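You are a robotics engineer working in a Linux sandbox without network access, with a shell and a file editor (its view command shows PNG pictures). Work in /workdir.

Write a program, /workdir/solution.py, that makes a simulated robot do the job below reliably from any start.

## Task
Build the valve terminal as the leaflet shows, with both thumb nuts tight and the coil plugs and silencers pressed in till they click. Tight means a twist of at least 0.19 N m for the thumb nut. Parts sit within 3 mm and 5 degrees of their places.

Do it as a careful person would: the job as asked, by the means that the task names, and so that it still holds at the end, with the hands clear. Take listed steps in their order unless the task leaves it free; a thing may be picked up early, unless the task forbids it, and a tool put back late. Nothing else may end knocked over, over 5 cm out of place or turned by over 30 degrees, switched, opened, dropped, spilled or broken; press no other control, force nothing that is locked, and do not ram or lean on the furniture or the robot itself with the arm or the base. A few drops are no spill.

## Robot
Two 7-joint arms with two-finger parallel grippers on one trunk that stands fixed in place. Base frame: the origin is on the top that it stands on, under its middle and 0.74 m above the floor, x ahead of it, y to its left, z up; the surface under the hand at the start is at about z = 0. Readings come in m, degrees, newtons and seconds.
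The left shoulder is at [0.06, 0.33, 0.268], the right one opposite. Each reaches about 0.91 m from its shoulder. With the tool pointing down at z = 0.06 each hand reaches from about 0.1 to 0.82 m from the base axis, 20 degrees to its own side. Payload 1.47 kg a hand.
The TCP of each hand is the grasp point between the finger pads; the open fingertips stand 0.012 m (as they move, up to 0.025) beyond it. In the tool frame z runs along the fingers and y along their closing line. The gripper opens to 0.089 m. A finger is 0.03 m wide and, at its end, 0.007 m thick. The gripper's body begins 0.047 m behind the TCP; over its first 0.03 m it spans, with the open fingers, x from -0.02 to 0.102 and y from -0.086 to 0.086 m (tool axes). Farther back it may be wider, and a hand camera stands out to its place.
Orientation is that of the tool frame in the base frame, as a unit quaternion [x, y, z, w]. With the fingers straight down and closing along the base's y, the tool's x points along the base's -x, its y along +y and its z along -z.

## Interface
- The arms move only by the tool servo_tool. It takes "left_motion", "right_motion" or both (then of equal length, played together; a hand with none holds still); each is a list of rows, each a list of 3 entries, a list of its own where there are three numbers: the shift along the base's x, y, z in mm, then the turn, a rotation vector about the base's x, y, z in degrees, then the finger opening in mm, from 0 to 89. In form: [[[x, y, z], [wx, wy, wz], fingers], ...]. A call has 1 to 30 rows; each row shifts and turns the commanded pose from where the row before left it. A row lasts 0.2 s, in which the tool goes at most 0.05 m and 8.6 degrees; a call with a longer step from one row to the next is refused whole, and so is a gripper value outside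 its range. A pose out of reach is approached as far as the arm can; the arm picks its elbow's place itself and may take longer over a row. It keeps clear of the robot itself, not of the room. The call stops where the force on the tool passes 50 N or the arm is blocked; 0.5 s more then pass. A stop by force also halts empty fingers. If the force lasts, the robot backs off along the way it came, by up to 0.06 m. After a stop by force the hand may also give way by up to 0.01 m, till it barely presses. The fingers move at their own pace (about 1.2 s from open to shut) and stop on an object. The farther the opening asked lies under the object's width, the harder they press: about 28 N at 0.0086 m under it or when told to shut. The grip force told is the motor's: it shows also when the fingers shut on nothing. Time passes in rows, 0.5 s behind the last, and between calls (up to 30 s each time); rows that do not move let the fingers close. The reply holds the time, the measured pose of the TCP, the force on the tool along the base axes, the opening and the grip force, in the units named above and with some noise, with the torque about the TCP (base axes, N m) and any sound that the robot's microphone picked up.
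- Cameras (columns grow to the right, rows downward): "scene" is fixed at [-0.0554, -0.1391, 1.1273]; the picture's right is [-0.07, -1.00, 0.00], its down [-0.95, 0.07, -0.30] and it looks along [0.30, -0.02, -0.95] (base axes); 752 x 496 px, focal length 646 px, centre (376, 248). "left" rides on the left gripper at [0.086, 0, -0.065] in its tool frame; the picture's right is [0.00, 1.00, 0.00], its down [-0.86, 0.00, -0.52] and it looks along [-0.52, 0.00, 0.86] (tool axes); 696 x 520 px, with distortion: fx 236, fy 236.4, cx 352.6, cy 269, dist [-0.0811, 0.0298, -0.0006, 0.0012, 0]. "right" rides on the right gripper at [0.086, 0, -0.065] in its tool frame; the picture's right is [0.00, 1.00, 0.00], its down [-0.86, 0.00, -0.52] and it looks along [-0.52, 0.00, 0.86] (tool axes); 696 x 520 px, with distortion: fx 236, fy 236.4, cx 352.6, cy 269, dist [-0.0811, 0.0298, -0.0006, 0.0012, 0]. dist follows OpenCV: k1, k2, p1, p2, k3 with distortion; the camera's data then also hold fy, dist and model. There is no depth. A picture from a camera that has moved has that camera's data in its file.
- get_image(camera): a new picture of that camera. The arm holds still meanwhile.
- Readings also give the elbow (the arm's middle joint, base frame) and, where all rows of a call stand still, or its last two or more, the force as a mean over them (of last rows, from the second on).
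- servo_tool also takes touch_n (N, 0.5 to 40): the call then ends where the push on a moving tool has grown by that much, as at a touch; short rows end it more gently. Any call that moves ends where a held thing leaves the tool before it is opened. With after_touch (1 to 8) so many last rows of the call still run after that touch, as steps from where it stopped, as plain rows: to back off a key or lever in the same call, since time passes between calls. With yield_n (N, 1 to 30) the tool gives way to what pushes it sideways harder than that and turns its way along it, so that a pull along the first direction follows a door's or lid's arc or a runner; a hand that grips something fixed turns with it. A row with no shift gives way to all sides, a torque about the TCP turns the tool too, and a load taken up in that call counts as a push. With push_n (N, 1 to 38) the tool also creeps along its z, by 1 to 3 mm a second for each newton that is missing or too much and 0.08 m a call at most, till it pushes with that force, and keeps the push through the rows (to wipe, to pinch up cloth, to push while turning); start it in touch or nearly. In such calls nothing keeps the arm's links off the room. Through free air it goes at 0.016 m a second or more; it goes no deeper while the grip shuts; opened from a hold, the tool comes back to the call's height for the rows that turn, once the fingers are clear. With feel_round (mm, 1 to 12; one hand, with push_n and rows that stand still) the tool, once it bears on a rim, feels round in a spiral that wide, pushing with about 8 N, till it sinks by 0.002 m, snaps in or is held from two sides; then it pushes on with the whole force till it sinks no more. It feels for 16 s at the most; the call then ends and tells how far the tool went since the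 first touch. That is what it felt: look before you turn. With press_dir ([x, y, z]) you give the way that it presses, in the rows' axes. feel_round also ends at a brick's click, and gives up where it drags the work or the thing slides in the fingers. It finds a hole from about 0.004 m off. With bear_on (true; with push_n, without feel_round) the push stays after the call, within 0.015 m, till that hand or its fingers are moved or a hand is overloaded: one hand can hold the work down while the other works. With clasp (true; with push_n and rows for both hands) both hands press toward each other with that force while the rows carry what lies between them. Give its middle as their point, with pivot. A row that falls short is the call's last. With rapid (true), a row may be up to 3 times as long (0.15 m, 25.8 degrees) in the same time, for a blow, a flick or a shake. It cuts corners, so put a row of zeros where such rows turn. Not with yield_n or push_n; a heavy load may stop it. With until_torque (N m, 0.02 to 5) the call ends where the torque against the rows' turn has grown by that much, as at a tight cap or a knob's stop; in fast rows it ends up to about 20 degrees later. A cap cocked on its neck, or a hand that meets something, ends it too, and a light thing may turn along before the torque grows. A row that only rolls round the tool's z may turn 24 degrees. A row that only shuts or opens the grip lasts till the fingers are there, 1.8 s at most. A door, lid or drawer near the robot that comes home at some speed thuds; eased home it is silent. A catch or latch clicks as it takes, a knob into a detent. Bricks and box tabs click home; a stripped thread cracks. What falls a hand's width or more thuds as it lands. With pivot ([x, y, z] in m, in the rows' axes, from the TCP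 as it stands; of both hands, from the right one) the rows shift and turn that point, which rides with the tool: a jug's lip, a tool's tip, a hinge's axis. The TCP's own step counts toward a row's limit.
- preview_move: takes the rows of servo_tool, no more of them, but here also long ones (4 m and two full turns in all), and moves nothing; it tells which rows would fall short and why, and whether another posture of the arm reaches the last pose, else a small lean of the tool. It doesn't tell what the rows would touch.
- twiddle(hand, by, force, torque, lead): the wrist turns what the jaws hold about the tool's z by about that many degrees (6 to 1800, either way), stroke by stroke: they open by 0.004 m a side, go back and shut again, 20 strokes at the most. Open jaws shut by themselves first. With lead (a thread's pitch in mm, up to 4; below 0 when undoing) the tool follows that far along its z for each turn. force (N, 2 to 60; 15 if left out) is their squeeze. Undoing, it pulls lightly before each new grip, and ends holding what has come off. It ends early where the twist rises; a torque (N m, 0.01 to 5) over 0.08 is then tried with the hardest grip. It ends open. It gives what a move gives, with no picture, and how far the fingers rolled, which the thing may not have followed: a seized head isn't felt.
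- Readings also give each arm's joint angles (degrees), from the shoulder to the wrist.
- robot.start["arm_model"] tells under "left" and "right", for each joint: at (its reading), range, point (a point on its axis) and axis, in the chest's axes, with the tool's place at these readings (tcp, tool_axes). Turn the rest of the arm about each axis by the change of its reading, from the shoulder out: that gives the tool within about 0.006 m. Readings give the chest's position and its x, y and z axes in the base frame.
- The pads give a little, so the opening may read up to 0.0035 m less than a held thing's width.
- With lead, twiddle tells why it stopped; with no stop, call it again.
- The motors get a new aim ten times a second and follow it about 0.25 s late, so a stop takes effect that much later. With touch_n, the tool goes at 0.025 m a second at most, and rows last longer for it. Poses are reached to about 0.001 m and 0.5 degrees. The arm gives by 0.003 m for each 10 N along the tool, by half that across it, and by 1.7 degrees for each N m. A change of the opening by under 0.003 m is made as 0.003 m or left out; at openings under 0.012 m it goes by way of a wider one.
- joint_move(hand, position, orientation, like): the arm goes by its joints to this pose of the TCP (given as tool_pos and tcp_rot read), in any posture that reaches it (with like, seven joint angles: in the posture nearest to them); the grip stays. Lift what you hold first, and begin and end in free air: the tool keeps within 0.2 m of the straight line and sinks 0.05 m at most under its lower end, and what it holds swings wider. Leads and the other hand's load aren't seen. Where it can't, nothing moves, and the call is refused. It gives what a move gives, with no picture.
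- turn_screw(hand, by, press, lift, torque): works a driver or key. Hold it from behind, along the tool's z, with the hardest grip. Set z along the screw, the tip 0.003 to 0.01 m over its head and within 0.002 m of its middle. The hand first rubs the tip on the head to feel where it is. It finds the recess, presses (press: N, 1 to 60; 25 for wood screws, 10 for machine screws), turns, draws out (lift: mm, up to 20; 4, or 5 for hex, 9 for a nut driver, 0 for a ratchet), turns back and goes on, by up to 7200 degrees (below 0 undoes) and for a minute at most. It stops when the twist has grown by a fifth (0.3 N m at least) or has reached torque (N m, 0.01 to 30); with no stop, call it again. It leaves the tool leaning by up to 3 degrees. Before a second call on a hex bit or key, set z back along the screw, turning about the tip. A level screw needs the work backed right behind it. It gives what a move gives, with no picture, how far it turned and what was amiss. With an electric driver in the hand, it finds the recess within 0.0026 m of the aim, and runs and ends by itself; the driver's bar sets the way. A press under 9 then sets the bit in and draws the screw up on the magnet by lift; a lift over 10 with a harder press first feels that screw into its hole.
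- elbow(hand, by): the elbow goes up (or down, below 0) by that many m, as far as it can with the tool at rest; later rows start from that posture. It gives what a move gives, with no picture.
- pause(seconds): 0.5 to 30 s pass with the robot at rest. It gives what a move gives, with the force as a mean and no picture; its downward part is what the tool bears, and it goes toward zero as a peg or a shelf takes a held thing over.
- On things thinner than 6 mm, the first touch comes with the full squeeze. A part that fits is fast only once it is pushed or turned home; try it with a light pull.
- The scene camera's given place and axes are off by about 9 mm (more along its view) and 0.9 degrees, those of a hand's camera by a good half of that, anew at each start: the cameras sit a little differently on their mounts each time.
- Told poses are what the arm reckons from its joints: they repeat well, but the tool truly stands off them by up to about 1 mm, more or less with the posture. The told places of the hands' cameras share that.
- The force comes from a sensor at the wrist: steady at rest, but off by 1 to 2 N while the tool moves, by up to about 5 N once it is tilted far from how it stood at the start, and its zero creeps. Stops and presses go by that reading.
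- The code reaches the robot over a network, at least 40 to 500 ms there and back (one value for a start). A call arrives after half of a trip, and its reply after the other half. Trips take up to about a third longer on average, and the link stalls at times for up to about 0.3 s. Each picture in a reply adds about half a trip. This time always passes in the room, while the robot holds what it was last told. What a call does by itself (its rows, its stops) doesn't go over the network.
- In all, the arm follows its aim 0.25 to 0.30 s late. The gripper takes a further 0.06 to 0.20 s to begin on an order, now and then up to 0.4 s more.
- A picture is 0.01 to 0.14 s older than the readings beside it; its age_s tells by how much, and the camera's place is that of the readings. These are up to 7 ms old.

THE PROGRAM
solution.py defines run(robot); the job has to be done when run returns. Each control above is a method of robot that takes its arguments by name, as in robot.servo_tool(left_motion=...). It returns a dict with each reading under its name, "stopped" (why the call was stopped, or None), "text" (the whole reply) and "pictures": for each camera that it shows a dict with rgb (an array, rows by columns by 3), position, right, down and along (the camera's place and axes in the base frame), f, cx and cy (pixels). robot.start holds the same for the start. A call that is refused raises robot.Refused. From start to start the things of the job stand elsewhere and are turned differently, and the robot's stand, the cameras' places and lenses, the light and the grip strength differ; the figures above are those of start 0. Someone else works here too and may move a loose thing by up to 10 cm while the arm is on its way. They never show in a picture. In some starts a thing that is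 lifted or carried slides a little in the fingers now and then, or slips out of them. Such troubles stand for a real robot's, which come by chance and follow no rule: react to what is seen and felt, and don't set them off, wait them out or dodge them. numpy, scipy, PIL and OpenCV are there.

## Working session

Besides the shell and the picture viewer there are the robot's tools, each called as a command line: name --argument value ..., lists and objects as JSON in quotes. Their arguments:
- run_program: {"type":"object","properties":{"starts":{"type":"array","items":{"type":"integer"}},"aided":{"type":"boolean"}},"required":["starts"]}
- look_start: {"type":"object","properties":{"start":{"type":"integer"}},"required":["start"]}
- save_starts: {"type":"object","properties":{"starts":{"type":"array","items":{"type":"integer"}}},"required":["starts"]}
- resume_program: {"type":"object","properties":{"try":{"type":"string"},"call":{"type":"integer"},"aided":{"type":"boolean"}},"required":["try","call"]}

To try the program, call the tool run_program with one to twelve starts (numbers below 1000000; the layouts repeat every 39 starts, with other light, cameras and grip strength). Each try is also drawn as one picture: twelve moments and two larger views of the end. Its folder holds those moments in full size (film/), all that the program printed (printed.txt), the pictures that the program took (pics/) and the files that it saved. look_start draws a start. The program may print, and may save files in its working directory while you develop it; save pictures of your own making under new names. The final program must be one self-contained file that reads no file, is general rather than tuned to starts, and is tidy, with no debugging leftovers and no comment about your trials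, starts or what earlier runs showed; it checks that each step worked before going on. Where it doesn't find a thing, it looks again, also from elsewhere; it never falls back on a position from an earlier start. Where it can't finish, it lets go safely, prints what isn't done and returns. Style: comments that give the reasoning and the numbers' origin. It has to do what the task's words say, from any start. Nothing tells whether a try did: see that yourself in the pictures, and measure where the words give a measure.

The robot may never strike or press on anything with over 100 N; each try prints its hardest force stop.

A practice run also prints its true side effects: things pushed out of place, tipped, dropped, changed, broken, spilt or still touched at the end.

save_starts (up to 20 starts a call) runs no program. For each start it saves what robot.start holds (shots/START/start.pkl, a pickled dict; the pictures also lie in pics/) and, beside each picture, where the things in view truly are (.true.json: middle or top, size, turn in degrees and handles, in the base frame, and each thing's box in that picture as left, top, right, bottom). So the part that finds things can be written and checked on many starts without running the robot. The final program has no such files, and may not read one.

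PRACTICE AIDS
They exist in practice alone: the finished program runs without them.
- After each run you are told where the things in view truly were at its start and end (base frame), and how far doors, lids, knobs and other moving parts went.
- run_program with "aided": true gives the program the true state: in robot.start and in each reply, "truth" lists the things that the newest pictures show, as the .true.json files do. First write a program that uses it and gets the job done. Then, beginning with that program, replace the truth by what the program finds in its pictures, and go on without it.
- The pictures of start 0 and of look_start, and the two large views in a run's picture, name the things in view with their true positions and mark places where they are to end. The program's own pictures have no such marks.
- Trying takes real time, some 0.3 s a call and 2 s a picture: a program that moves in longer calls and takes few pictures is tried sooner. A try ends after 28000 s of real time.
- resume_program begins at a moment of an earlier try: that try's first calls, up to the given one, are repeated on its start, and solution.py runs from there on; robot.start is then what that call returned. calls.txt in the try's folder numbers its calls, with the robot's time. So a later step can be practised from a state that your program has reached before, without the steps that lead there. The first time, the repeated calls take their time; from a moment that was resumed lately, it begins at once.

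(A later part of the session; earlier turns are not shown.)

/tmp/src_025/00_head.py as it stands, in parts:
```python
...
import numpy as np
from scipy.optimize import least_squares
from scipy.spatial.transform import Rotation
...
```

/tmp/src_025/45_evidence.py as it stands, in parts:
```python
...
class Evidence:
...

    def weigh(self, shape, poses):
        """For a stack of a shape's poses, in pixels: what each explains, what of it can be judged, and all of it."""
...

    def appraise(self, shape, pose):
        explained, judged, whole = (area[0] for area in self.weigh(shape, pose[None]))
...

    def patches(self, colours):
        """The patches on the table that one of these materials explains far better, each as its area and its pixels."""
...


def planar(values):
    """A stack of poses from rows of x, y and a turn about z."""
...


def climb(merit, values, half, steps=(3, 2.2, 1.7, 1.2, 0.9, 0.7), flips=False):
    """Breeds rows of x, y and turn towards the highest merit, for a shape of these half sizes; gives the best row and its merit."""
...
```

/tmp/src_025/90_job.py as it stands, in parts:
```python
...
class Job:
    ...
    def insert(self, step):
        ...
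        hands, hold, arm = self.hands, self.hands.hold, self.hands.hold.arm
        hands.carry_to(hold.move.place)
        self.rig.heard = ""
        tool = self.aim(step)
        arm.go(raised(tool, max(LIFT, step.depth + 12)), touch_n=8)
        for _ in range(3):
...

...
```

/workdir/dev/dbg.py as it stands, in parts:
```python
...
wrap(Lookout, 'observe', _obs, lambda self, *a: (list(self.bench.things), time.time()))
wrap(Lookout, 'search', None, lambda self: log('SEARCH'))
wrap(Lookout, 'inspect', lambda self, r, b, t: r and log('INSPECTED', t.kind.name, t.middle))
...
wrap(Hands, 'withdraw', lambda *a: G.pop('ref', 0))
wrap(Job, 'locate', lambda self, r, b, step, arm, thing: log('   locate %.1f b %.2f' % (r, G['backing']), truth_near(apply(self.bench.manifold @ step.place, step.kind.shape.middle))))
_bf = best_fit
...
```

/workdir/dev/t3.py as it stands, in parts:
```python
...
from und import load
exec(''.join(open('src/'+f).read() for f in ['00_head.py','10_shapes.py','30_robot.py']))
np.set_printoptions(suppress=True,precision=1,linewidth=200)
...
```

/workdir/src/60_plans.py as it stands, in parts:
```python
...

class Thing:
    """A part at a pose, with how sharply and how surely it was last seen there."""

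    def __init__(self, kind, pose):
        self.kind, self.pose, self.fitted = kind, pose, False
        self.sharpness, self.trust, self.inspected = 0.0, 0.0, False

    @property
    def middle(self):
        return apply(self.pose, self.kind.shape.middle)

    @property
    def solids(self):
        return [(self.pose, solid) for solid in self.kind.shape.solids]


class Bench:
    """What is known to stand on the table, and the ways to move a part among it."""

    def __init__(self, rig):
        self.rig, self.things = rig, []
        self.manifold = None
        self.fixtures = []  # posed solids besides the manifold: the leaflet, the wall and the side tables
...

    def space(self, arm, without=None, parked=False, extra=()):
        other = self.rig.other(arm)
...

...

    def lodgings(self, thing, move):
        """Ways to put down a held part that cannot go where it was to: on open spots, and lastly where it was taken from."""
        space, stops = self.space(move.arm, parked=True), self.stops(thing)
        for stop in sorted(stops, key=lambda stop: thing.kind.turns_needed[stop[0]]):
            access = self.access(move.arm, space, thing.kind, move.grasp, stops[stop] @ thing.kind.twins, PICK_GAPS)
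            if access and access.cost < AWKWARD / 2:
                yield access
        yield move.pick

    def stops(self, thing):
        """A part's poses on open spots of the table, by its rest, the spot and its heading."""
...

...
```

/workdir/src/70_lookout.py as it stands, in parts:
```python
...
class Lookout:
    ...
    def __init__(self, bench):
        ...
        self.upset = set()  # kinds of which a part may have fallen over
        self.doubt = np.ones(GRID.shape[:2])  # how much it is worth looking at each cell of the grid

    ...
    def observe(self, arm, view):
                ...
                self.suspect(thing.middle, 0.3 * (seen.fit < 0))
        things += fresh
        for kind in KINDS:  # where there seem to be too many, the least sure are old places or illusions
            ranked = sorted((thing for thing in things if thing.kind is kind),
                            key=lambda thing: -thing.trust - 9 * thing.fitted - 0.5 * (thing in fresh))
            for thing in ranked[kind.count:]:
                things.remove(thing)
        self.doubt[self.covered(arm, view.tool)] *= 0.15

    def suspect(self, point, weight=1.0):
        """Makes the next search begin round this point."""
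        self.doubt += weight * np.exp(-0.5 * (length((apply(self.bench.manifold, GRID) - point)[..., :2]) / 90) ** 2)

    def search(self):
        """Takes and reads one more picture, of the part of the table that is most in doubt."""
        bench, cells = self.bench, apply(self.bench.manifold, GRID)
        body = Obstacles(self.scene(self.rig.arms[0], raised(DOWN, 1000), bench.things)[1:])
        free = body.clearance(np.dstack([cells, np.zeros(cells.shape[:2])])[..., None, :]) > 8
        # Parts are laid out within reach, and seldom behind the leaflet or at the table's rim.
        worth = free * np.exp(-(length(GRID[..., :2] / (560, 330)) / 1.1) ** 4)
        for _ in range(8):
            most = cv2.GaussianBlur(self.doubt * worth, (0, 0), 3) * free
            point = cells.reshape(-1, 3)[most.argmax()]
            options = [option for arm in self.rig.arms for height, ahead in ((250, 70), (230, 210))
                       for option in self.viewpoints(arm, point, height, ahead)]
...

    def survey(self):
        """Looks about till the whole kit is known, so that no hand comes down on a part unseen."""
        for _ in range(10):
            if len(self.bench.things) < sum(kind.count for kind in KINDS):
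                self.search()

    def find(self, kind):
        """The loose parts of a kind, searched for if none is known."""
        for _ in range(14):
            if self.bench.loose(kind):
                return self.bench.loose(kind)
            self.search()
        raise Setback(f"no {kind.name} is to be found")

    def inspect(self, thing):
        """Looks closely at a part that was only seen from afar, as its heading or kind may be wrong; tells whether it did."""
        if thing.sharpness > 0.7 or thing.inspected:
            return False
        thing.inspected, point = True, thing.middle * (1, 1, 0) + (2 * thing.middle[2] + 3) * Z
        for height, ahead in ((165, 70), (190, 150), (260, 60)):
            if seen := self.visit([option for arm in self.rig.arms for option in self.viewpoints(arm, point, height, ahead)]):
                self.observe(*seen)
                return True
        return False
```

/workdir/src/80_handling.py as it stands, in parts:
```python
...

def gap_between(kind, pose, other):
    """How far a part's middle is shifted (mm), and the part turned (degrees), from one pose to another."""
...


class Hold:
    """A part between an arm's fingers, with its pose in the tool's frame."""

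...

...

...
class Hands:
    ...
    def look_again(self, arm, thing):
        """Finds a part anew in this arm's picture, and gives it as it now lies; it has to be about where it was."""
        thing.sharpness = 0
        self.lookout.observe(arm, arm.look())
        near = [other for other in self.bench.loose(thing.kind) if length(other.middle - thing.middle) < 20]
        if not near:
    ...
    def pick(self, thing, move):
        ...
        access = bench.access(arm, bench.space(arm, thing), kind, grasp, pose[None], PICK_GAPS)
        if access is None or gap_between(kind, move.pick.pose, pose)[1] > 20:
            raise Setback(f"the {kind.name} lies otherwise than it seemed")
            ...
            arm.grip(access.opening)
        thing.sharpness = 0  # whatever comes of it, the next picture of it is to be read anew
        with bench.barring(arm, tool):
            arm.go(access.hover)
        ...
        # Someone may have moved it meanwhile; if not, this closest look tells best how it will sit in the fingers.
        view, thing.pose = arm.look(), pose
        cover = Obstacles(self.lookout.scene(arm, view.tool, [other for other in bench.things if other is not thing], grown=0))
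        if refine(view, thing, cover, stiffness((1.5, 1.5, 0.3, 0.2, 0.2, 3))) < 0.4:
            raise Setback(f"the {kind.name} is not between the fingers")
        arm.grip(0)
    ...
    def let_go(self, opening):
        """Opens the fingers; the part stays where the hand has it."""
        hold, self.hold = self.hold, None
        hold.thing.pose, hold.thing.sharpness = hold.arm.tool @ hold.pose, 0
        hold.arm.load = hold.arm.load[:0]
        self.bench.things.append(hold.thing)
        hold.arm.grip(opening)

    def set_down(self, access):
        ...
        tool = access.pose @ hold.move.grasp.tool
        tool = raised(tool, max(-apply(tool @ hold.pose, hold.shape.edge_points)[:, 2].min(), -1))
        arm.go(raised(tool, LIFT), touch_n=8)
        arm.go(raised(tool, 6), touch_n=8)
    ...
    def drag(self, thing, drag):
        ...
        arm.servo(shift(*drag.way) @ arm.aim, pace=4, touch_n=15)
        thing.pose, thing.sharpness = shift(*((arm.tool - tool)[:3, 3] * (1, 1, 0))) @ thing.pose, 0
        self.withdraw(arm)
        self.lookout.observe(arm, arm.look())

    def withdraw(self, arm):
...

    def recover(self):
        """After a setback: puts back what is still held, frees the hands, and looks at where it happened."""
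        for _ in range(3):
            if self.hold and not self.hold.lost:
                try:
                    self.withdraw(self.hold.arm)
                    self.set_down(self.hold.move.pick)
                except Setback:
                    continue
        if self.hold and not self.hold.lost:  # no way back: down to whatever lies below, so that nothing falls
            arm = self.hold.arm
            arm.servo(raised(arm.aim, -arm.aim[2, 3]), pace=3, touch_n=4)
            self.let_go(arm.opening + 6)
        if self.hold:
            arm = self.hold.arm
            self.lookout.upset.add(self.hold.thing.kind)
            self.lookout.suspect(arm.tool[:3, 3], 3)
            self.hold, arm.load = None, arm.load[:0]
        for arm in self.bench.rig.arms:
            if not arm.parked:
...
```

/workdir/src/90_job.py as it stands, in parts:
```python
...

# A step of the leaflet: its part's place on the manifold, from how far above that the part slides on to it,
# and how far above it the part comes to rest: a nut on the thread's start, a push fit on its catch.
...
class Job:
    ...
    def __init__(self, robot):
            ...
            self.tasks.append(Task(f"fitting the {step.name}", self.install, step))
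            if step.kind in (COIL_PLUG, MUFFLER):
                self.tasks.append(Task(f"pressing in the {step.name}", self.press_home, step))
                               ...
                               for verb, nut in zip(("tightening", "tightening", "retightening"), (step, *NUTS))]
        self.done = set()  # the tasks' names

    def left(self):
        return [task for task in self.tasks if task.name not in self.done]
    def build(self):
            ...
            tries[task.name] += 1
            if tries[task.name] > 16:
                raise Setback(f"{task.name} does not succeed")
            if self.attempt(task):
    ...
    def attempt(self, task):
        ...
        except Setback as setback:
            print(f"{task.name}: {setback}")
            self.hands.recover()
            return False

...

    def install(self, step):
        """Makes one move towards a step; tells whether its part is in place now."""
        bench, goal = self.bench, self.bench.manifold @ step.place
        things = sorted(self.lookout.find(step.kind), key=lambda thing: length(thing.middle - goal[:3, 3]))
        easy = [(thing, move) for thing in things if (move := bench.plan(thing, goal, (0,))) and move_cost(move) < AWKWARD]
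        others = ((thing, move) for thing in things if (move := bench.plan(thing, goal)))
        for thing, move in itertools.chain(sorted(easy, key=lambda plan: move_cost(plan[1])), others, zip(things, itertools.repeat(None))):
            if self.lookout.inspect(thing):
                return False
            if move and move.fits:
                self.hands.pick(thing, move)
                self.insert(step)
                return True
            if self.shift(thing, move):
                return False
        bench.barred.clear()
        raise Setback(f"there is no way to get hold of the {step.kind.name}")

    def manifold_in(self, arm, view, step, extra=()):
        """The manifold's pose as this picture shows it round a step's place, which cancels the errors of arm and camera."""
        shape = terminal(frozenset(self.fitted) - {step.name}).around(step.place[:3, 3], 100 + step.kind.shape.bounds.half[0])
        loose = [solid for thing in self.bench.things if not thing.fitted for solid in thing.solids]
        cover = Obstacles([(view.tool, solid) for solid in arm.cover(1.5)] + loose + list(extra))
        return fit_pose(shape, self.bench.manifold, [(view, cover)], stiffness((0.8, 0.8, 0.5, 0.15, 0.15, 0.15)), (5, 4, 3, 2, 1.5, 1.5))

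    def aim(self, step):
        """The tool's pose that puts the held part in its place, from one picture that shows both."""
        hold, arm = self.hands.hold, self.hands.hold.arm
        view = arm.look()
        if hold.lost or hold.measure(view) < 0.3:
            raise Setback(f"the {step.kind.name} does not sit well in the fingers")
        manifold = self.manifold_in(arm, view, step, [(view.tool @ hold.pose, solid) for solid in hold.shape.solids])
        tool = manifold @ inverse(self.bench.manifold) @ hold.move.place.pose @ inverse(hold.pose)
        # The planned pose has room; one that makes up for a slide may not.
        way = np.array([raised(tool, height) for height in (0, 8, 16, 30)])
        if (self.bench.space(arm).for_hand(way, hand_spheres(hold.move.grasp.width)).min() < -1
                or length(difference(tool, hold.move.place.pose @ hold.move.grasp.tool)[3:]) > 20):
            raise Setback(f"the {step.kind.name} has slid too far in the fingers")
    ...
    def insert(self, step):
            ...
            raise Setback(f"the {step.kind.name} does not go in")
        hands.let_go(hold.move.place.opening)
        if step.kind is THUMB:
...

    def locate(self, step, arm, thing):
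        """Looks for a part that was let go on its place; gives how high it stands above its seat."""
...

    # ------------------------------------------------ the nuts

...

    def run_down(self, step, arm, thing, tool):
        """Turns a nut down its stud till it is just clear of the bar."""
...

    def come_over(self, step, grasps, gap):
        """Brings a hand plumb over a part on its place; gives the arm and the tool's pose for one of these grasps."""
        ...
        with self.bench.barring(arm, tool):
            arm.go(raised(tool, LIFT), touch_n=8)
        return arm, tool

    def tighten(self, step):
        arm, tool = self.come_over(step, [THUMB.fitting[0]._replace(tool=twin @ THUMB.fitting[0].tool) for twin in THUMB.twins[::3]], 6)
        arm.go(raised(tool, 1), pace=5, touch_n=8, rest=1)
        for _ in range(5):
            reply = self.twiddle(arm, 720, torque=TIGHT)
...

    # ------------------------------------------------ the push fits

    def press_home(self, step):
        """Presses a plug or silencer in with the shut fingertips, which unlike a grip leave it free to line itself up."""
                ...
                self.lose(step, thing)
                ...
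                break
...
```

```bash
cd /workdir; cat > /tmp/e4.py <<'EOF'
import sys; sys.path.insert(0,'dev')
from ed import *
# ---------------- evidence
between('45_evidence.py','    def weigh(self','    def appraise','''    def judge(self, points, colours):
        """For points in the camera's frame: whether the picture can tell, and the gain of these materials there."""
        pixels = self.view.camera.pixels(points)
        column, row = np.clip(pixels + 0.5, 0, self.view.size - 1).astype(int).T
        known = self.colours[row // 2, column // 2]
        judged = self.view.shows(pixels) & (length(points) < self.depth[row // 2, column // 2] + 4) & (known >= 0)
        return judged, judged * self.gain(self.tones[row, column], colours, known)

    def weigh(self, shape, poses):
        """For a stack of a shape's poses, in pixels: what each explains, what of it can be judged, and all of it."""
        relative = (inverse(self.view.pose) @ poses).astype(np.float32)
        facing = shape.facing(-(relative[:, None, :3, 3] @ relative[:, :3, :3])[:, 0])
        which, sample = np.nonzero(facing)
        points = apply(relative, shape.face_points)[which, sample].astype(np.float32)
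        judged, gains = self.judge(points, shape.face_colours[sample])
        areas = facing[which, sample] * self.view.camera.focal[0] ** 2 / length(points) ** 3
        return [np.bincount(which, areas * share, len(poses)) for share in (gains, judged, 1)]

''')
between('45_evidence.py','    def patches(self','def planar','''    def patches(self, colours, anywhere=False):
        """The patches on the table, or anywhere, that one of these materials explains far better: their areas and pixels."""
        found = np.zeros(self.shape, np.uint8)
        for colour in map(list(PALETTE).index, colours):
            ground = ((self.colours >= 0) & (self.colours != colour) if anywhere else self.colours == TABLE_TOP) & (self.depth < FARTHEST)
            # Round each known outline lies a fringe of blur, and of what the drawing misses.
            ground = cv2.erode(ground.astype(np.uint8), np.ones((3, 3))) > 0
            if (colour, anywhere) not in self.masks:
                self.masks[colour, anywhere] = np.zeros(self.shape, bool)
                self.masks[colour, anywhere][ground] = self.gain(self.coarse_tones[ground], colour, self.colours[ground]) > 0.5
            found |= self.masks[colour, anywhere] & ground
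        labels = cv2.connectedComponents(cv2.morphologyEx(found, cv2.MORPH_OPEN, np.ones((2, 2))))[1].ravel()
        camera = self.view.camera
        sides = 2 * self.depth.ravel().clip(0, FARTHEST) * camera.coarse_rays[:, 2] ** 1.5 / camera.focal[0]
        return [(area, np.flatnonzero(labels == k)) for k, area in enumerate(np.bincount(labels, sides ** 2)) if k and area > 50]


''')
between('45_evidence.py','def climb(',None,'''def spatial(values):
    """A stack of poses from rows that go on, after those of planar(), with a tilt about x and y and with z."""
    poses = planar(values)
    poses[:, :3, :3] = Rotation.from_rotvec(values[:, 3:] * (1, 1, 0), degrees=True).as_matrix() @ poses[:, :3, :3]
    poses[:, 2, 3] = values[:, 5]
    return poses


def climb(merit, values, half, steps=(3, 2.2, 1.7, 1.2, 0.9, 0.7), flips=False):
    """Breeds planar or spatial rows towards the highest merit, for a shape of these half sizes; gives the best and its merit."""
    chance, spread = np.random.default_rng(0), np.r_[np.sqrt(half[:2] / half[:2].min()), [60 / length(half)] * 3, 1]
    merits = merit(values)
    for step in steps:
        best = np.argsort(-merits)[:12]
        parents, (first, second, third) = values[best], chance.integers(len(best), size=(3, 70))
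        # The difference of two good rows points along the ridge that they lie on; a flip tries the shape's other ways round.
        between = parents[second] - parents[third]
        between[:, 2] = (between[:, 2] + 45) % 90 - 45
        children = parents[first // 2] + between * chance.random((70, 1))
        noise = chance.normal(0, step * spread[:values.shape[1]], children.shape)
        noise[:, :3] = (planar(children)[:, :3, :3] @ noise[:, :3, None])[..., 0]
        children += noise
        if flips:
            children[:9] = np.repeat(parents[:3], 3, 0)
            children[:9, 2] += np.tile([90, 180, 270], 3)
        values, merits = np.vstack([parents, children]), np.append(merits[best], merit(children))
    return values[merits.argmax()], merits.max()
''')
# ---------------- things
between('60_plans.py','class Thing:','    @property\n    def middle','''class Thing:
    """A part at a pose, with how sharply and how surely it was last seen there.

    One picture tells the pose of a part that lies flat on the table. One that may have fallen is unsure
    till it has been studied from several sides, which counts as sharper than any one picture.
    """

    def __init__(self, kind, pose):
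        self.kind, self.pose, self.fitted = kind, pose, False
        self.sharpness, self.trust, self.inspected, self.unsure = 0.0, 0.0, False, False

    @property
    def studied(self):
        return self.sharpness == np.inf

    def gap_to(self, pose):
        """How far the part's middle is shifted (mm), and the part turned (degrees), from a pose or one that looks like it."""
        to_middle = shift(*self.kind.shape.middle)
        step = difference(pose @ to_middle, self.kind.twin_near(self.pose, pose) @ to_middle)
        return length(step[:3]), length(step[3:])

''')
sub('60_plans.py','''    def space(self, arm''','''    def missing(self, kind):
        return sum(thing.kind is kind for thing in self.things) < kind.count

    def space(self, arm''')
# ---------------- reading
open('src/68_reading.py','a').write('''

def laid_flat(kind, pose):
    """The pose of the rest on the table that a pose is close to, or None."""
    ups = (np.array(kind.rests)[:, None] @ kind.twins).reshape(-1, 4, 4)[:, 2]
    up, middle = ups[(ups[:, :3] @ pose[2, :3]).argmax()], apply(pose, kind.shape.middle)
    lean, height = np.cross(pose[:3, :3] @ up[:3], Z), up @ np.append(kind.shape.middle, 1)
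    if length(lean) > min(0.3, 4 / length(kind.shape.bounds.half)) or abs(middle[2] - height) > 2.5:
        return None
    flat = turn(np.degrees(np.arcsin(length(lean))) * unit(lean)) @ pose
    return shift(*(np.append(middle[:2], height) - apply(flat, kind.shape.middle))) @ flat


def reconstruct(evidences, kind, point):
    """The part of a kind that several pictures show round a point, however it lies and on whatever; None if they show none."""
    shape, scene, chance = kind.shape, Obstacles(evidences[0].posed), np.random.default_rng(0)
    sights = [(evidence.view, Obstacles(evidence.posed)) for evidence in evidences]
    # The part lies where the pictures' patches of its colours meet.
    cells = point * (1, 1, 0) + np.mgrid[-68:69:4, -68:69:4, 4:130:4].reshape(3, -1).T
    votes = sum(np.max([evidence.judge(apply(inverse(evidence.view.pose), cells), colour)[1] for colour in set(shape.face_colours)], 0)
                for evidence in evidences).reshape(35, 35, -1)
    cells = cells[np.argsort(-uniform_filter(votes, 3).ravel())[:100]]
    skin = np.column_stack([shape.edge_points, np.zeros(len(shape.edge_points))])[::len(shape.edge_points) // 120]

    def merit(poses):
        """What a pose explains, less for each mm by which it floats or is sunk into something."""
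        explained, _, whole = np.sum([evidence.weigh(shape, poses) for evidence in evidences], 0)
        return explained - 0.04 * whole * np.maximum(0, np.abs(scene.clearance(carry(poses, skin), 8)) - 1)

    found = []
    for rest in kind.rests + [np.eye(4)]:
        centred = shift(*-apply(rest, shape.middle)) @ rest
        guesses = np.column_stack([np.zeros((400, 2)), np.linspace(0, 360, 400),
                                   chance.normal(0, 25, (400, 2)) * chance.random((400, 1)) ** 2, np.zeros(400)])
        guesses[:, [0, 1, 5]] = chance.choice(cells, 400) - 0.7 * apply(spatial(guesses) @ centred, chance.choice(shape.face_points, (400, 1)))[:, 0]
        best, area = climb(lambda values: merit(spatial(values) @ centred), guesses,
                           np.abs(rest[:3, :3]) @ shape.bounds.half, np.geomspace(4, 0.6, 14), flips=True)
        found.append((area, spatial(best[None])[0] @ centred))
    poses = [fit_pose(shape, pose, sights, stiffness((2, 2, 2, 6, 6, 6)), (3, 3, 2, 2, 1.5, 1.5))
             for _, pose in sorted(found, key=lambda each: -each[0])[:3]]
    flats = [fit_pose(shape, flat, sights, ON_TABLE, (2, 2, 1.5, 1.5)) for pose in poses if (flat := laid_flat(kind, pose)) is not None]
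    backings = np.array([np.mean([support(view, shape, pose, cover) for view, cover in sights]) for pose in poses + flats])
    merits = merit(np.array(poses + flats))
    # A pose that is free in all six ways fits a little better by chance alone.
    best = (merits * (0.5 + backings) * np.repeat((1, 1.15), (len(poses), len(flats)))).argmax()
    thing = Thing(kind, (poses + flats)[best])
    _, judged, whole = np.sum([evidence.weigh(shape, thing.pose[None]) for evidence in evidences], 0)[:, 0]
    thing.sharpness, thing.trust, fit = np.inf, 4, merits[best] / max(judged, 1)
    return thing if min(fit / 0.15, backings[best] / 0.35, (fit + backings[best]) / 0.8, judged / whole / 0.25) > 1 else None
''')
sub('00_head.py','from scipy.optimize','from scipy.ndimage import uniform_filter\nfrom scipy.optimize')
# ---------------- lookout
sub('70_lookout.py','''GRID = ''','''Clue = namedtuple("Clue", "area kind point")  # a place worth studying for a missing part
GRID = ''')
sub('70_lookout.py','''        self.doubt = np.ones(''','''        self.clues, self.followed = [], []
        self.doubt = np.ones(''')
sub('70_lookout.py','''        things += fresh
''','''        for thing in fresh:
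            same = [old for old, _ in doubted if old.kind is thing.kind and np.less(thing.gap_to(old.pose), (6, 20)).all()]
            thing.unsure = same[0].unsure if same else thing.kind in self.upset
        things += fresh
''')
sub('70_lookout.py','''        self.doubt[self.covered(arm, view.tool)] *= 0.15
''','''        self.doubt[self.covered(arm, view.tool)] *= 0.15
        for kind in filter(self.bench.missing, self.upset):
            for area, patch in evidence.patches(next(colours for colours, _, kinds in SEEDS if kind in kinds), anywhere=True):
                point = view.eye + unit(evidence.rays[patch].mean(0)) * (np.median(evidence.depth.ravel()[patch]) - 15)
                self.clues.append(Clue(area, kind, point))

    def confirm(self, arm, view, thing):
        """Whether a picture shows a part within a few mm of where it is thought to be; its pose is refined on the way."""
        cover = Obstacles(self.scene(arm, view.tool, [other for other in self.bench.things if other is not thing], grown=0))
        return refine(view, thing, cover, stiffness((1.5, 1.5, 0.3, 0.2, 0.2, 3))) > 0.4

    def miss(self, kind, point, area=0):
        """Notes that a part was lost at a point."""
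        self.upset.add(kind)
        self.suspect(point, 3)
        self.clues, self.followed = [Clue(area, kind, point)], []
''')
between('70_lookout.py','    def survey(self',None,'''    def survey(self):
        """Looks about till the whole kit is known, so that no hand comes down on a part unseen."""
        for _ in range(10):
            if any(map(self.bench.missing, KINDS)):
                self.search()

    def find(self, kind):
        """The loose parts of a kind; one that is missing is searched for first, as it may lie in the way."""
        for count in range(20):
            if not self.bench.missing(kind):
                break
            if count == 7:  # the terminal itself has the best hiding places
                self.upset.add(kind)
                self.clues += [Clue(0, kind, apply(self.bench.manifold, (x, 0, 70))) for x in (0, -130, 130)]
            clues = [clue for clue in self.clues if clue.kind is kind and all(length(clue.point - point) > 45 for point in self.followed)]
            if clues and count % 2 == 0:
                self.followed.append(max(clues, key=lambda clue: clue.area).point)
                self.study(kind, self.followed[-1])
            else:
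                self.search()
        if not self.bench.loose(kind):
            raise Setback(f"no {kind.name} is to be found")
        return self.bench.loose(kind)

    def study(self, kind, point, guess=None):
        """Takes pictures of a point from three sides and finds a part there, in place of the guess if there is one."""
        options = [option for arm in self.rig.arms for height, ahead in ((165, 70), (160, 135), (240, 120))
                   for option in self.viewpoints(arm, point, height, ahead)]
        views = []

        def sameness(option):
            line = (option.tool @ option.arm.camera.mount)[:3, 3] - point
            apart = min([length(unit(line) - unit(view.eye - point)) for _, view in views] + [0.9])
            return option.cost + 0.15 * length(line) - 80 * apart + 15 * bool(views and option.arm is not views[-1][0])

        for _ in range(3):
            if seen := self.visit(options, sameness):
                views.append(seen)
        others = [thing for thing in self.bench.things if thing is not guess]
        if found := views and reconstruct([self.evidence(arm, view, others) for arm, view in views], kind, point):
            self.bench.things[:] = others + [found]
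            return
        if guess:
            guess.sharpness = 0
        for arm, view in views:
            self.observe(arm, view)
        for thing in self.bench.loose(kind):  # what single pictures make of it has to do
            thing.unsure &= length(thing.middle - point) > 20

    def inspect(self, thing):
        """Looks closely at a part that is unsure, or was only seen from afar; tells whether it did."""
        point = thing.middle + (thing.kind.shape.bounds.half.min() + 3) * Z
        if thing.unsure:
            self.study(thing.kind, point, thing)
            return True
        if thing.sharpness > 0.7 or thing.inspected:
            return False
        thing.inspected, point = True, thing.middle * (1, 1, 0) + (2 * thing.middle[2] + 3) * Z
        for height, ahead in ((165, 70), (190, 150), (260, 60)):
            if seen := self.visit([option for arm in self.rig.arms for option in self.viewpoints(arm, point, height, ahead)]):
                self.observe(*seen)
                return True
        return False
''')
sub('70_lookout.py','''        point = thing.middle + (thing.kind.shape.bounds.half.min() + 3) * Z
        if thing.unsure:
            self.study(thing.kind, point, thing)
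            return True
''','''        point = np.append(thing.middle[:2], apply(thing.pose, thing.kind.shape.edge_points)[:, 2].max() + 3)
        if thing.unsure:
            self.study(thing.kind, point, thing)
            return True
''')
sub('70_lookout.py','''        thing.inspected, point = True, thing.middle * (1, 1, 0) + (2 * thing.middle[2] + 3) * Z
''','''        thing.inspected = True
''')
# ---------------- handling
between('80_handling.py','def gap_between','class Hold','')
sub('80_handling.py','''        thing.sharpness = 0
        self.lookout.observe(arm, arm.look())
        near =''','''        view = arm.look()
        if thing.studied and self.lookout.confirm(arm, view, thing):
            return thing
        thing.sharpness = 0
        self.lookout.observe(arm, view)
        near =''')
sub('80_handling.py','gap_between(kind, move.pick.pose, pose)[1] > 20','thing.gap_to(move.pick.pose)[1] > 20')
sub('80_handling.py','''        thing.sharpness = 0  # whatever comes of it, the next picture of it is to be read anew
''','''        thing.sharpness, thing.unsure = 0, True  # should this fail, the part is to be read anew and studied
''')
between('80_handling.py','        view, thing.pose = arm.look(), pose','            raise Setback(f"the {kind.name} is not between','''        thing.pose = pose
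        if not self.lookout.confirm(arm, arm.look(), thing):
''')
sub('80_handling.py','''        hold.thing.pose, hold.thing.sharpness = hold.arm.tool @ hold.pose, 0
        hold.arm.load = hold.arm.load[:0]
        self.bench.things.append(hold.thing)
        hold.arm.grip(opening)
''','''        thing, hold.arm.load = Thing(hold.thing.kind, hold.arm.tool @ hold.pose), hold.arm.load[:0]
        self.bench.things.append(thing)
        hold.arm.grip(opening)
        return thing
''')
sub('80_handling.py','''        """Opens the fingers; the part stays where the hand has it."""''','''        """Opens the fingers, and gives the part as it stays behind."""''')
sub('80_handling.py','''        arm.go(raised(tool, LIFT), touch_n=8)
        arm.go(raised(tool, 6), touch_n=8)
        arm.servo(raised(tool, -3), pace=1.5, touch_n=3)
        if hold.lost:''','''        arm.go(raised(tool, LIFT), touch_n=8)
        if not arm.servo(raised(tool, 6), pace=5, touch_n=5):  # a part that has swivelled far touches sooner
            arm.servo(raised(tool, -3), pace=1.5, touch_n=3)
        if hold.lost:''')
sub('80_handling.py','''        tool = raised(tool, max(-apply(tool @ hold.pose, hold.shape.edge_points)[:, 2].min(), -1))
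''','''        planned, held = (apply(pose, hold.shape.edge_points)[:, 2].min() for pose in (access.pose, tool @ hold.pose))
        tool = raised(tool, max(planned - held, -1))
''')
sub('80_handling.py','''thing.pose, 0
        self.withdraw(arm)
''','''thing.pose, 0
        self.lookout.upset.add(thing.kind)
        self.withdraw(arm)
''')
between('80_handling.py','    def recover(self','        for arm in self.bench.rig.arms:','''    def recover(self):
        """After a setback: puts down what is still held, frees the hands, and looks at where it happened."""
        hold = self.hold
        if hold and not hold.lost:
            self.withdraw(hold.arm)
            for access in self.bench.lodgings(hold.thing, hold.move):
                with contextlib.suppress(Setback):
                    self.set_down(access)
                if not self.hold or hold.lost:
                    break
                self.withdraw(hold.arm)
            else:  # no way anywhere: down to whatever lies below, so that nothing falls
                hold.arm.servo(raised(hold.arm.aim, -hold.arm.aim[2, 3]), pace=3, touch_n=4)
                self.let_go(hold.arm.opening + 6).unsure = True
        if self.hold:
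            self.lookout.miss(hold.thing.kind, np.minimum(hold.arm.tool[:3, 3], (np.inf, np.inf, 60)))
            self.hold, hold.arm.load = None, hold.arm.load[:0]
''')
between('60_plans.py','    def lodgings','    def stops','''    def lodgings(self, thing, move):
        """A few ways to put down a held part that cannot go where it was to: on open spots, lastly where it was taken from."""
        space, stops = self.space(move.arm, parked=True), self.stops(thing)
        ways = (self.access(move.arm, space, thing.kind, move.grasp, stops[stop] @ thing.kind.twins, PICK_GAPS)
                for stop in sorted(stops, key=lambda stop: thing.kind.turns_needed[stop[0]]))
        return itertools.chain(itertools.islice((way for way in ways if way and way.cost < AWKWARD / 2), 2), [move.pick])

''')
# ---------------- job
between('90_job.py','# A step of the leaflet','NUTS = ','''# A step of the leaflet: its part's place on the manifold, and three heights over that: from which the part slides on to it,
# at which it comes to rest (a nut on the thread's start, a push fit on its catch), and under which it is safe to let go.
Step = namedtuple("Step", "name kind place depth rest safe")
BAR_FOOT, NUT_FOOT = DECK + 30, DECK + 40
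# A valve that has swivelled by 4 degrees in the fingers stays 2 mm high till it is let go.
STEPS = [Step(f"{kind.name} in station {number}", kind, shift(STATIONS[number - 1], 0, DECK), 6, 0, 3.3)
         for number, kind in ((1, WHITE), (2, BLUE), (3, WHITE), (5, BLUE), (4, BLANK))]
STEPS += [Step("clamp bar", CLAMP, shift(0, STUDS[0][1], BAR_FOOT), STUD_TOP - BAR_FOOT + 1, 0, 3.5)]
STEPS += [Step(f"{side} thumb nut", THUMB, shift(x, y, NUT_FOOT), STUD_TOP - NUT_FOOT, 6, 8.8)
          for side, (x, y) in zip(("left", "right"), STUDS)]
STEPS += [Step(f"coil plug in station {number}", COIL_PLUG, shift(STATIONS[number - 1], COIL_Y, DECK + COIL_TOP), 7.5, 4, 5.9)
          for number in (1, 2, 3, 5)]
STEPS += [Step(f"{side} silencer", MUFFLER, shift(x, y, PORT_TOP - STEM), STEM, 1.5, 8.5) for side, (x, y) in zip(("left", "right"), PORTS)]

PUSH_FITS = (COIL_PLUG, MUFFLER)
''')
sub('90_job.py','if step.kind in (COIL_PLUG, MUFFLER):','if step.kind in PUSH_FITS:')
sub('90_job.py','''        self.done = set()  # the tasks' names
''','''        self.done = set()  # the tasks' names
        self.setbacks = Counter()
''')
sub('90_job.py','''            if tries[task.name] > 16:
''','''            if tries[task.name] > 30 or max(self.setbacks.values(), default=0) > 4:
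''')
sub('90_job.py','''            print(f"{task.name}: {setback}")
''','''            print(f"{task.name}: {setback}")
            self.setbacks[task.name, str(setback)] += 1
''')
between('90_job.py','    def install(self','    def manifold_in','''    def install(self, step):
        """Makes one move towards a step; tells whether its part is in place now."""
        goal = self.bench.manifold @ step.place
        things = sorted(self.lookout.find(step.kind), key=lambda thing: length(thing.middle - goal[:3, 3]))
        for thing in things:
            if thing.unsure:
                return not self.lookout.inspect(thing)
            step_off = difference(goal, step.kind.twin_near(thing.pose, goal))
            # A part that was lost from sight may stand on its place after all; till it is made fast, it may lean there.
            if length(step_off[:2]) < 2.5 and -2.5 < step_off[2] < step.safe and length(step_off[3:5]) < (12 if step.rest else 3):
                return self.adopt(step, thing, step_off[2])
        # One that has fallen may lie in the others' way, and so goes first.
        for thing, move in itertools.chain(self.choices([thing for thing in things if thing.studied], goal), self.choices(things, goal)):
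            if self.lookout.inspect(thing):
                return False
            if move and move.fits:
                self.hands.pick(thing, move)
                return self.insert(step)
            if self.shift(thing, move):
                return False
        self.bench.barred.clear()
        raise Setback(f"there is no way to get hold of the {step.kind.name}")

    def choices(self, things, goal):
        """Parts with their first moves towards a goal: easy ones, then ones by way of the table, then with no move at all."""
        easy = [(thing, move) for thing in things if (move := self.bench.plan(thing, goal, (0,))) and move_cost(move) < AWKWARD]
        yield from sorted(easy, key=lambda choice: move_cost(choice[1]))
        yield from ((thing, move) for thing in things if (move := self.bench.plan(thing, goal)))
        yield from ((thing, None) for thing in things)

    def adopt(self, step, thing, height):
        """Books a part as standing on its place, this high over its seat."""
        thing.pose, thing.fitted, thing.height = self.bench.manifold @ step.place, True, height
        self.fitted[step.name] = thing
        return True

''')
between('90_job.py','        hands.let_go(hold.move.place.opening)','    def locate(self','''        thing = hands.let_go(hold.move.place.opening)
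        self.adopt(step, thing, arm.tool[2, 3] - tool[2, 3])
        if step.kind is THUMB:
            self.run_down(step, arm, tool)
        hands.withdraw(arm)
        if step.kind not in PUSH_FITS and abs(self.locate(step, arm)) > 2.5:  # a push fit is checked as it is pressed
            self.lose(step)
        return True

    def seat(self, step, arm, tool):
        """Lowers the part by touch and feels for its way in if it stands on a rim; tells whether it came to rest."""
        unloaded = arm.force
        arm.servo(raised(arm.aim, -step.depth - 8), pace=2, touch_n=5)
        if arm.tool[2, 3] - tool[2, 3] > step.rest + 1.5 and not self.hands.hold.lost:
            arm.servo(rest=3, push_n=8, feel_round=3, press_dir=[0, 0, -1])
            height = arm.tool[2, 3] - tool[2, 3]
            arm.relax(unloaded)
        off = (arm.tool - tool)[:3, 3]
        return not self.hands.hold.lost and length(off[:2]) < 4 and -3 < off[2] < step.safe

'''.replace("            height = arm.tool[2, 3] - tool[2, 3]\n",""))
between('90_job.py','    def locate(self','    # ------------------------------------------------ the nuts','''    def locate(self, step, arm):
        """Looks for a part that was let go on its place; gives how high it stands above its seat."""
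        view, thing = arm.look(), self.fitted[step.name]
        place = self.manifold_in(arm, view, step) @ step.place
        cover = Obstacles(self.lookout.scene(arm, view.tool, [other for other in self.bench.things if other is not thing], grown=1))
        guesses = [raised(place, height) for height in np.arange(0, step.depth + 2, 3)]
        pose, backing = best_fit(view, step.kind.shape, guesses, cover, stiffness((0.3, 0.3, 3, 0.5, 0.5, 0.5)))
        if backing < 0.45:
            self.lose(step)
        thing.height = pose[2, 3] - place[2, 3]
        return thing.height

    def lose(self, step):
        """Takes back a step whose part is not where it should be, so that the place is studied."""
        thing = self.fitted.pop(step.name)
        self.done -= {task.name for task in self.tasks if task.step is step}
        self.bench.things.remove(thing)
        self.lookout.miss(step.kind, thing.middle + (step.kind.shape.middle[2] + step.depth) * Z, np.inf)
        raise Setback(f"the {step.kind.name} is not seen on its place")

''')
between('90_job.py','    def run_down(self','    def come_over','''    def grip_nut(self, arm, tool, height):
        """Brings the open fingers round a nut, however the wrist is rolled."""
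        arm.go(shift(*(tool[:3, 3] + height * Z - arm.aim[:3, 3])) @ arm.aim, pace=5, touch_n=8, rest=1)

    def run_down(self, step, arm, tool):
        """Turns a nut down its stud till it is just clear of the bar."""
        for _ in range(6):
            height = self.locate(step, arm)
            if height < 0.9:
                return
            self.grip_nut(arm, tool, height)
            if self.twiddle(arm, max(90, 360 * min(height - 0.3, 4) / PITCH))["stopped"] and height < 5:
                return

''')
between('90_job.py','''        arm.go(raised(tool, 1), pace=5, touch_n=8, rest=1)
        for _ in range(5):''','    # ------------------------------------------------ the push fits','''        if self.fitted[step.name].height > 2.5:
            self.grip_nut(arm, tool, self.fitted[step.name].height)
            self.run_down(step, arm, tool)
        stalls = 0
        for _ in range(5):
            self.grip_nut(arm, tool, 1)
            reply = self.twiddle(arm, 720, torque=TIGHT)
            # It is tight once a fresh grip meets the whole torque at once, or a second grip meets it too.
            if "rose to the torque" in (reply["stopped"] or ""):
                stalls += 1 + (reply["fingers rolled"] < 45)
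            if stalls > 1:
                self.hands.withdraw(arm)
                return True
        raise Setback("it does not get tight")

''')
between('90_job.py','        thing, top = self.fitted[step.name]','            arm.press(force','''        top = 2 * step.kind.shape.middle
        arm, tool = self.come_over(step, pinch(top, -Z, X, 0) + pinch(top, -Z, Y, 0), 0)
        for force in (22, 30, 36):  # push fits take up to 30 N
            # The fingertips have to meet its top between these heights.
            if arm.servo(raised(tool, step.safe + 3), pace=3, touch_n=4) or not arm.servo(raised(tool, -7), pace=2, touch_n=3):
                self.lose(step)
''')
sub('60_plans.py','''        self.kind, self.pose, self.fitted = kind, pose, False
''','''        self.kind, self.pose = kind, pose
        self.fitted, self.height = False, 0.0  # whether it is on its place, and how high over its seat
''')
# ---------------- debug wrappers
sub('/workdir/dev/dbg.py',"lambda self, r, b, step, arm, thing: log('   locate","lambda self, r, b, step, arm: log('   locate")
sub('/workdir/dev/dbg.py',"wrap(Lookout, 'search',","""def _rec(evidences, kind, point):
    t0 = time.time(); r = _reconstruct(evidences, kind, point)
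    log('STUDY', kind.name, point.round(), len(evidences), 'views ->', r and (r.middle.round(1), 'up', r.pose[2, :3].round(2), 'yaw %.0f' % heading(r.pose)), '%.0fs' % (time.time() - t0), 'truth', truth_near(r.middle if r else point, 20 if r else 80)); return r
_reconstruct, reconstruct = reconstruct, _rec
wrap(Job, 'lose', None, lambda self, step: log('LOSE', step.name, 'b %.2f' % G.get('backing', 0), truth_near(apply(self.bench.manifold @ step.place, step.kind.shape.middle), 40)))
wrap(Lookout, 'search',""")
EOF
python /tmp/e4.py && python build.py dev/dbg.py && python -m pyflakes solution.py 2>/dev/null | head; python -c "
import solution" ; rm -f log.txt; sed -n '/def press_home/,/^def run/p' src/90_job.py
```

```text
    def press_home(self, step):
        """Presses a plug or silencer in with the shut fingertips, which unlike a grip leave it free to line itself up."""
        top = 2 * step.kind.shape.middle
        arm, tool = self.come_over(step, pinch(top, -Z, X, 0) + pinch(top, -Z, Y, 0), 0)
        for force in (22, 30, 36):  # push fits take up to 30 N
            # The fingertips have to meet its top between these heights.
            if arm.servo(raised(tool, step.safe + 3), pace=3, touch_n=4) or not arm.servo(raised(tool, -7), pace=2, touch_n=3):
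                self.lose(step)
            arm.press(force, yield_n=2)
            if clicked := "snap" in self.rig.heard:
                break
        height = arm.tool[2, 3] - tool[2, 3]
        self.hands.withdraw(arm)
        if height < (2.5 if clicked else 1.5):
            return True
        # It has jammed askew; a squeeze from either side sets it upright.
        for closing in X, Y:
            arm, tool = self.come_over(step, pinch(top - 14 * Z, -Z, closing, step.kind.fitting[0].width), 3)
            arm.go(raised(tool, height), pace=5, touch_n=8, rest=1)
            opening = arm.asked
            arm.grip(0)
            arm.grip(opening)
            self.hands.withdraw(arm)
        raise Setback(f"it stays {height:.1f} mm high")


def run(robot):
```

```bash
cd /workdir; cat > /tmp/e5.py <<'EOF'
import sys; sys.path.insert(0,'dev')
from ed import *
between('90_job.py','        thing = self.fitted.pop(step.name)','        raise Setback(f"the {step.kind.name} is not seen','''        thing = self.fitted.pop(step.name)
        self.done -= {task.name for task in self.tasks if task.step is step}
        thing.pose, thing.fitted, thing.sharpness, thing.unsure = raised(thing.pose, thing.height), False, np.inf, True
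        self.lookout.miss(step.kind, thing.middle)
''')
sub('90_job.py','''                return not self.lookout.inspect(thing)
''','''                self.lookout.inspect(thing)
                return False
''')
sub('90_job.py','pace=3, touch_n=4) or not','pace=3, touch_n=6) or not')
sub('90_job.py','''        hands.carry_to(hold.move.place)
        self.rig.heard = ""
''','''        self.rig.heard = ""
        hands.carry_to(hold.move.place)
''')
sub('70_lookout.py','-thing.trust - 9 * thing.fitted','-thing.trust - 9 * thing.fitted - 4 * thing.studied')
sub('70_lookout.py','def miss(self, kind, point, area=0):','def miss(self, kind, point):')
sub('70_lookout.py','[Clue(area, kind, point)], []','[Clue(0, kind, point)], []')
sub('68_reading.py','thing.sharpness, thing.trust, fit = np.inf, 4, merits','thing.sharpness, fit = np.inf, merits')
EOF
python /tmp/e5.py; cat > dev/t51.py <<'EOF'
from core import *
# reconstruct known things from the logged views nearest to them
KK={k.name:k for k in KINDS}
d='runs/'+sys.argv[1]; rig,b,out=load_run(d); lo=Lookout(b); lo.sheets=leaflet(load(d+'/tent.pkl'),8)
def mk(t):
    x=Thing(KK[t[0]],t[1]); x.fitted=t[2]; return x
for i0 in eval(sys.argv[2]):
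  things=[mk(t) for t in out[i0][2]['things']]
  sig=lambda D:[(u['name'],1000*np.array(u['centre'])) for u in D['truth'] or []]
  for th in things:
    if th.kind is STAND or (len(sys.argv)>3 and not th.fitted): continue
    c=[]
    for n,a,D in out[max(0,i0-12):i0+12]:
        if D['hold']: continue
        tr=[p for nm,p in sig(D) if length(p-th.middle)<6]
        if tr:
            v=enter(rig,a,D); r=length(v.eye-th.middle)
            if r<330: c.append((r,n,a,D,v,tr[0]))
    ch=[]
    while c and len(ch)<3:
        x=min(c,key=lambda x:x[0]*0.15-80*min([length(unit(x[4].eye-th.middle)-unit(y[4].eye-th.middle)) for y in ch]+[0.9])); ch.append(x); c=[y for y in c if y is not x]
    if len(ch)<3: continue
    ev=[]
    for r,n,a,D,v,tr in ch:
        enter(rig,a,D); ev.append(lo.evidence(a,v,[mk(t) for t in D['things'] or out[i0][2]['things'] if length(mk(t).middle-th.middle)>8]))
    t0=time.time(); f=reconstruct(ev,th.kind,th.middle+np.random.normal(0,15,3))
    print(th.kind.name,th.fitted,[(x[1],round(x[0])) for x in ch],f and (np.round(f.gap_to(th.pose),1),(f.middle-ch[0][5]).round(1),f.pose[2,:3].round(2)),'%.1fs'%(time.time()-t0),flush=True)
EOF
export OMP_NUM_THREADS=1; ls runs/025_start3/*.pkl | wc -l; (python dev/t51.py 025_start3 "[9]" > /tmp/a.txt 2>&1 & python dev/t51.py 025_start3 "[70]" f > /tmp/b.txt 2>&1; wait); cat /tmp/a.txt /tmp/b.txt
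```

```text
140
white valve False [('015_r', 200), ('017_l', 295), ('021_r', 203)] None 3.3s
white valve False [('012_r', 135), ('010_r', 218), ('001_r', 247)] (array([0.2, 0.2]), array([ 0.8,  0.7, -0.4]), array([-0.,  0.,  1.])) 4.3s
silencer False [('020_l', 188), ('012_r', 308), ('017_l', 308)] None 1.3s
coil plug False [('008_l', 250), ('009_r', 279), ('005_l', 295)] (array([2.3, 4.9]), array([-0.2, -1.4,  1.3]), array([-0.08,  1.  , -0.03])) 2.2s
thumb nut False [('009_r', 224), ('005_l', 258), ('021_r', 318)] (array([1.2, 3.5]), array([ 0.5, -1. , -0.4]), array([ 0., -0.,  1.])) 2.1s
coil plug False [('020_l', 265), ('005_l', 296), ('009_r', 315)] (array([1.3, 1. ]), array([-0.4, -1.5, -0.2]), array([-1., -0., -0.])) 2.0s
thumb nut False [('020_l', 232), ('005_l', 300), ('009_r', 289)] (array([0.1, 1.2]), array([-0.3, -0.7, -0.4]), array([-0., -0.,  1.])) 2.0s
blanking block False [('017_l', 104), ('012_r', 237), ('015_r', 314)] (array([  1.3, 177.7]), array([ 0.3, -0.2,  0.6]), array([-0.03, -0.04, -1.  ])) 2.3s
blue valve False [('012_r', 145), ('017_l', 149), ('015_r', 299)] (array([1.6, 2.2]), array([ 0.6,  0.8, -0.4]), array([-0., -0.,  1.])) 3.8s
blue valve False [('017_l', 129), ('012_r', 189), ('007_l', 277)] (array([1.1, 1.4]), array([ 0.2, -1.6, -0.4]), array([-0.,  0.,  1.])) 3.9s
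coil plug False [('008_l', 289), ('005_l', 322), ('003_r', 327)] None 2.0s
clamp bar False [('020_l', 196), ('012_r', 254), ('017_l', 284)] (array([4.5, 4.3]), array([-0.1,  0.5,  3.3]), array([-0.02, -0.07,  1.  ])) 1.9s
white valve True [('074_r', 135), ('075_r', 155), ('078_r', 169)] None 4.8s
blue valve True [('074_r', 134), ('078_r', 145), ('075_r', 174)] (array([0.7, 0.5]), array([ 0.1,  0. , -0.1]), array([-0.01, -0.  ,  1.  ])) 4.7s
white valve True [('078_r', 126), ('073_r', 141), ('064_r', 167)] None 4.8s
blue valve True [('078_r', 117), ('064_r', 121), ('074_r', 179)] None 4.4s
blanking block True [('078_r', 122), ('064_r', 153), ('074_r', 168)] None 3.0s
clamp bar True [('078_r', 114), ('073_r', 131), ('064_r', 163)] (array([5.5, 7. ]), array([ 1.1,  5.2, -1.8]), array([-0.  , -0.12,  0.99])) 2.0s
```

```bash
cd /workdir; cat >> dev/core.py <<'EOF'
import inspect as _i
def diag_reconstruct():
    """reconstruct() with its locals kept in DIAG"""
    s=open('/workdir/src/68_reading.py').read(); s=s[s.index('def reconstruct'):]
    k=s.rindex('    return thing if'); s=s[:k]+'    DIAG.clear(); DIAG.update(locals())\n'+s[k:]
    g=globals(); exec(s,g); return g['reconstruct']
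DIAG={}
EOF
python - <<'EOF'
s=open('/workdir/dev/t51.py').read()
s=s.replace("d='runs/'","reconstruct=diag_reconstruct(); ims=[]\nd='runs/'")
s=s.replace("    print(th.kind.name,th.fitted","    g=DIAG['thing']; print('ok' if f else 'NONE',np.round(g.gap_to(th.pose),1),'fit %.2f back %.2f share %.2f'%(DIAG['fit'],DIAG['backings'][DIAG['best']],DIAG['judged']/DIAG['whole']),'merit',DIAG['merits'].round(),DIAG['backings'],'true',DIAG['merit'](th.pose[None]).round(),np.mean([support(v,th.kind.shape,th.pose,c) for v,c in DIAG['sights']]).round(2))\n    ims+=[label(overlay(e.view,[(g.kind.shape,g.pose)],2,th.middle,(130,110)),th.kind.name[:8]+(' ok' if f else ' NONE')) for e in ev]\n    print('     ',th.kind.name,th.fitted")
s+="cv2.imwrite('v/out%s.png'%(len(sys.argv)>3),mont(ims,6))\n"
open('/workdir/dev/t51.py','w').write(s)
EOF
export OMP_NUM_THREADS=1; (python dev/t51.py 025_start3 "[9]" > /tmp/a.txt 2>&1 & python dev/t51.py 025_start3 "[70]" f > /tmp/b.txt 2>&1; wait); cat /tmp/a.txt /tmp/b.txt | grep -v "^   "
```

```text
NONE [0.9 0.8] fit 0.84 back 0.26 share 0.30 merit [1520. 1250. 1158. 1466. 1466.] [0.28 0.26 0.17 0.26 0.26] true [1377.] 0.17
ok [0.2 0.3] fit 0.80 back 0.44 share 0.87 merit [6281. 6395. 4841. 6269. 6441.] [0.36 0.43 0.21 0.33 0.44] true [6376.] 0.49
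NONE [2.  0.8] fit 0.80 back 0.16 share 0.58 merit [816. 796. 744. 779.] [0.19 0.2  0.2  0.16] true [594.] 0.04
ok [2.5 4.8] fit 0.79 back 0.62 share 0.51 merit [520. 449. 369. 489. 439. 373.] [0.62 0.48 0.31 0.46 0.46 0.3 ] true [458.] 0.33
ok [1.2 1.3] fit 0.78 back 0.66 share 0.86 merit [953. 955. 951. 963. 971.] [0.42 0.55 0.55 0.66 0.64] true [947.] 0.66
ok [1.3 0.9] fit 0.55 back 0.56 share 0.59 merit [373. 314. 262. 374. 314.] [0.57 0.54 0.21 0.56 0.54] true [353.] 0.37
ok [0.1 4.7] fit 0.80 back 0.48 share 0.55 merit [592. 598. 588. 591. 584.] [0.5  0.26 0.51 0.48 0.47] true [580.] 0.48
ok [1.4 0.1] fit 0.84 back 0.54 share 0.85 merit [7435. 7421. 6048. 7258. 7516.] [0.66 0.52 0.2  0.44 0.54] true [7057.] 0.41
ok [1.6 2.3] fit 0.64 back 0.50 share 0.79 merit [6824. 6707. 4033. 6800. 6839.] [0.55 0.55 0.3  0.49 0.5 ] true [6410.] 0.33
ok [1.1 1.4] fit 0.42 back 0.55 share 0.79 merit [3486. 3436. 1931. 3648. 3611. 1724.] [0.65 0.64 0.21 0.55 0.55 0.18] true [3021.] 0.35
NONE [0.1 0.5] fit 0.75 back 0.29 share 0.40 merit [312. 274. 247. 309. 264.] [0.31 0.22 0.17 0.29 0.22] true [309.] 0.29
ok [4.1 3.2] fit 0.47 back 0.69 share 0.57 merit [2614. 2639.] [0.62 0.69] true [1457.] 0.04
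NONE [1.  2.6] fit 0.43 back 0.32 share 0.50 merit [3167. 2451. 1167.] [0.32 0.3  0.07] true [2803.] 0.31
ok [0.5 0.6] fit 0.45 back 0.37 share 0.39 merit [2586. 2664.   28.] [0.39 0.37 0.1 ] true [2513.] 0.43
NONE [0.8 4.4] fit 0.30 back 0.28 share 0.27 merit [1463. 1449.  -33.] [0.24 0.28 0.03] true [1430.] 0.38
NONE [0.5 0.7] fit 0.46 back 0.26 share 0.28 merit [1470. 2391. 1068.] [0.17 0.26 0.09] true [2435.] 0.24
NONE [ 33.1 126.2] fit 0.29 back 0.07 share 0.12 merit [464. 320. 602.] [0.13 0.17 0.07] true [774.] 0.64
ok [5.2 7.4] fit 0.43 back 0.61 share 0.49 merit [6316. 4760.] [0.61 0.53] true [5837.] 0.32
```

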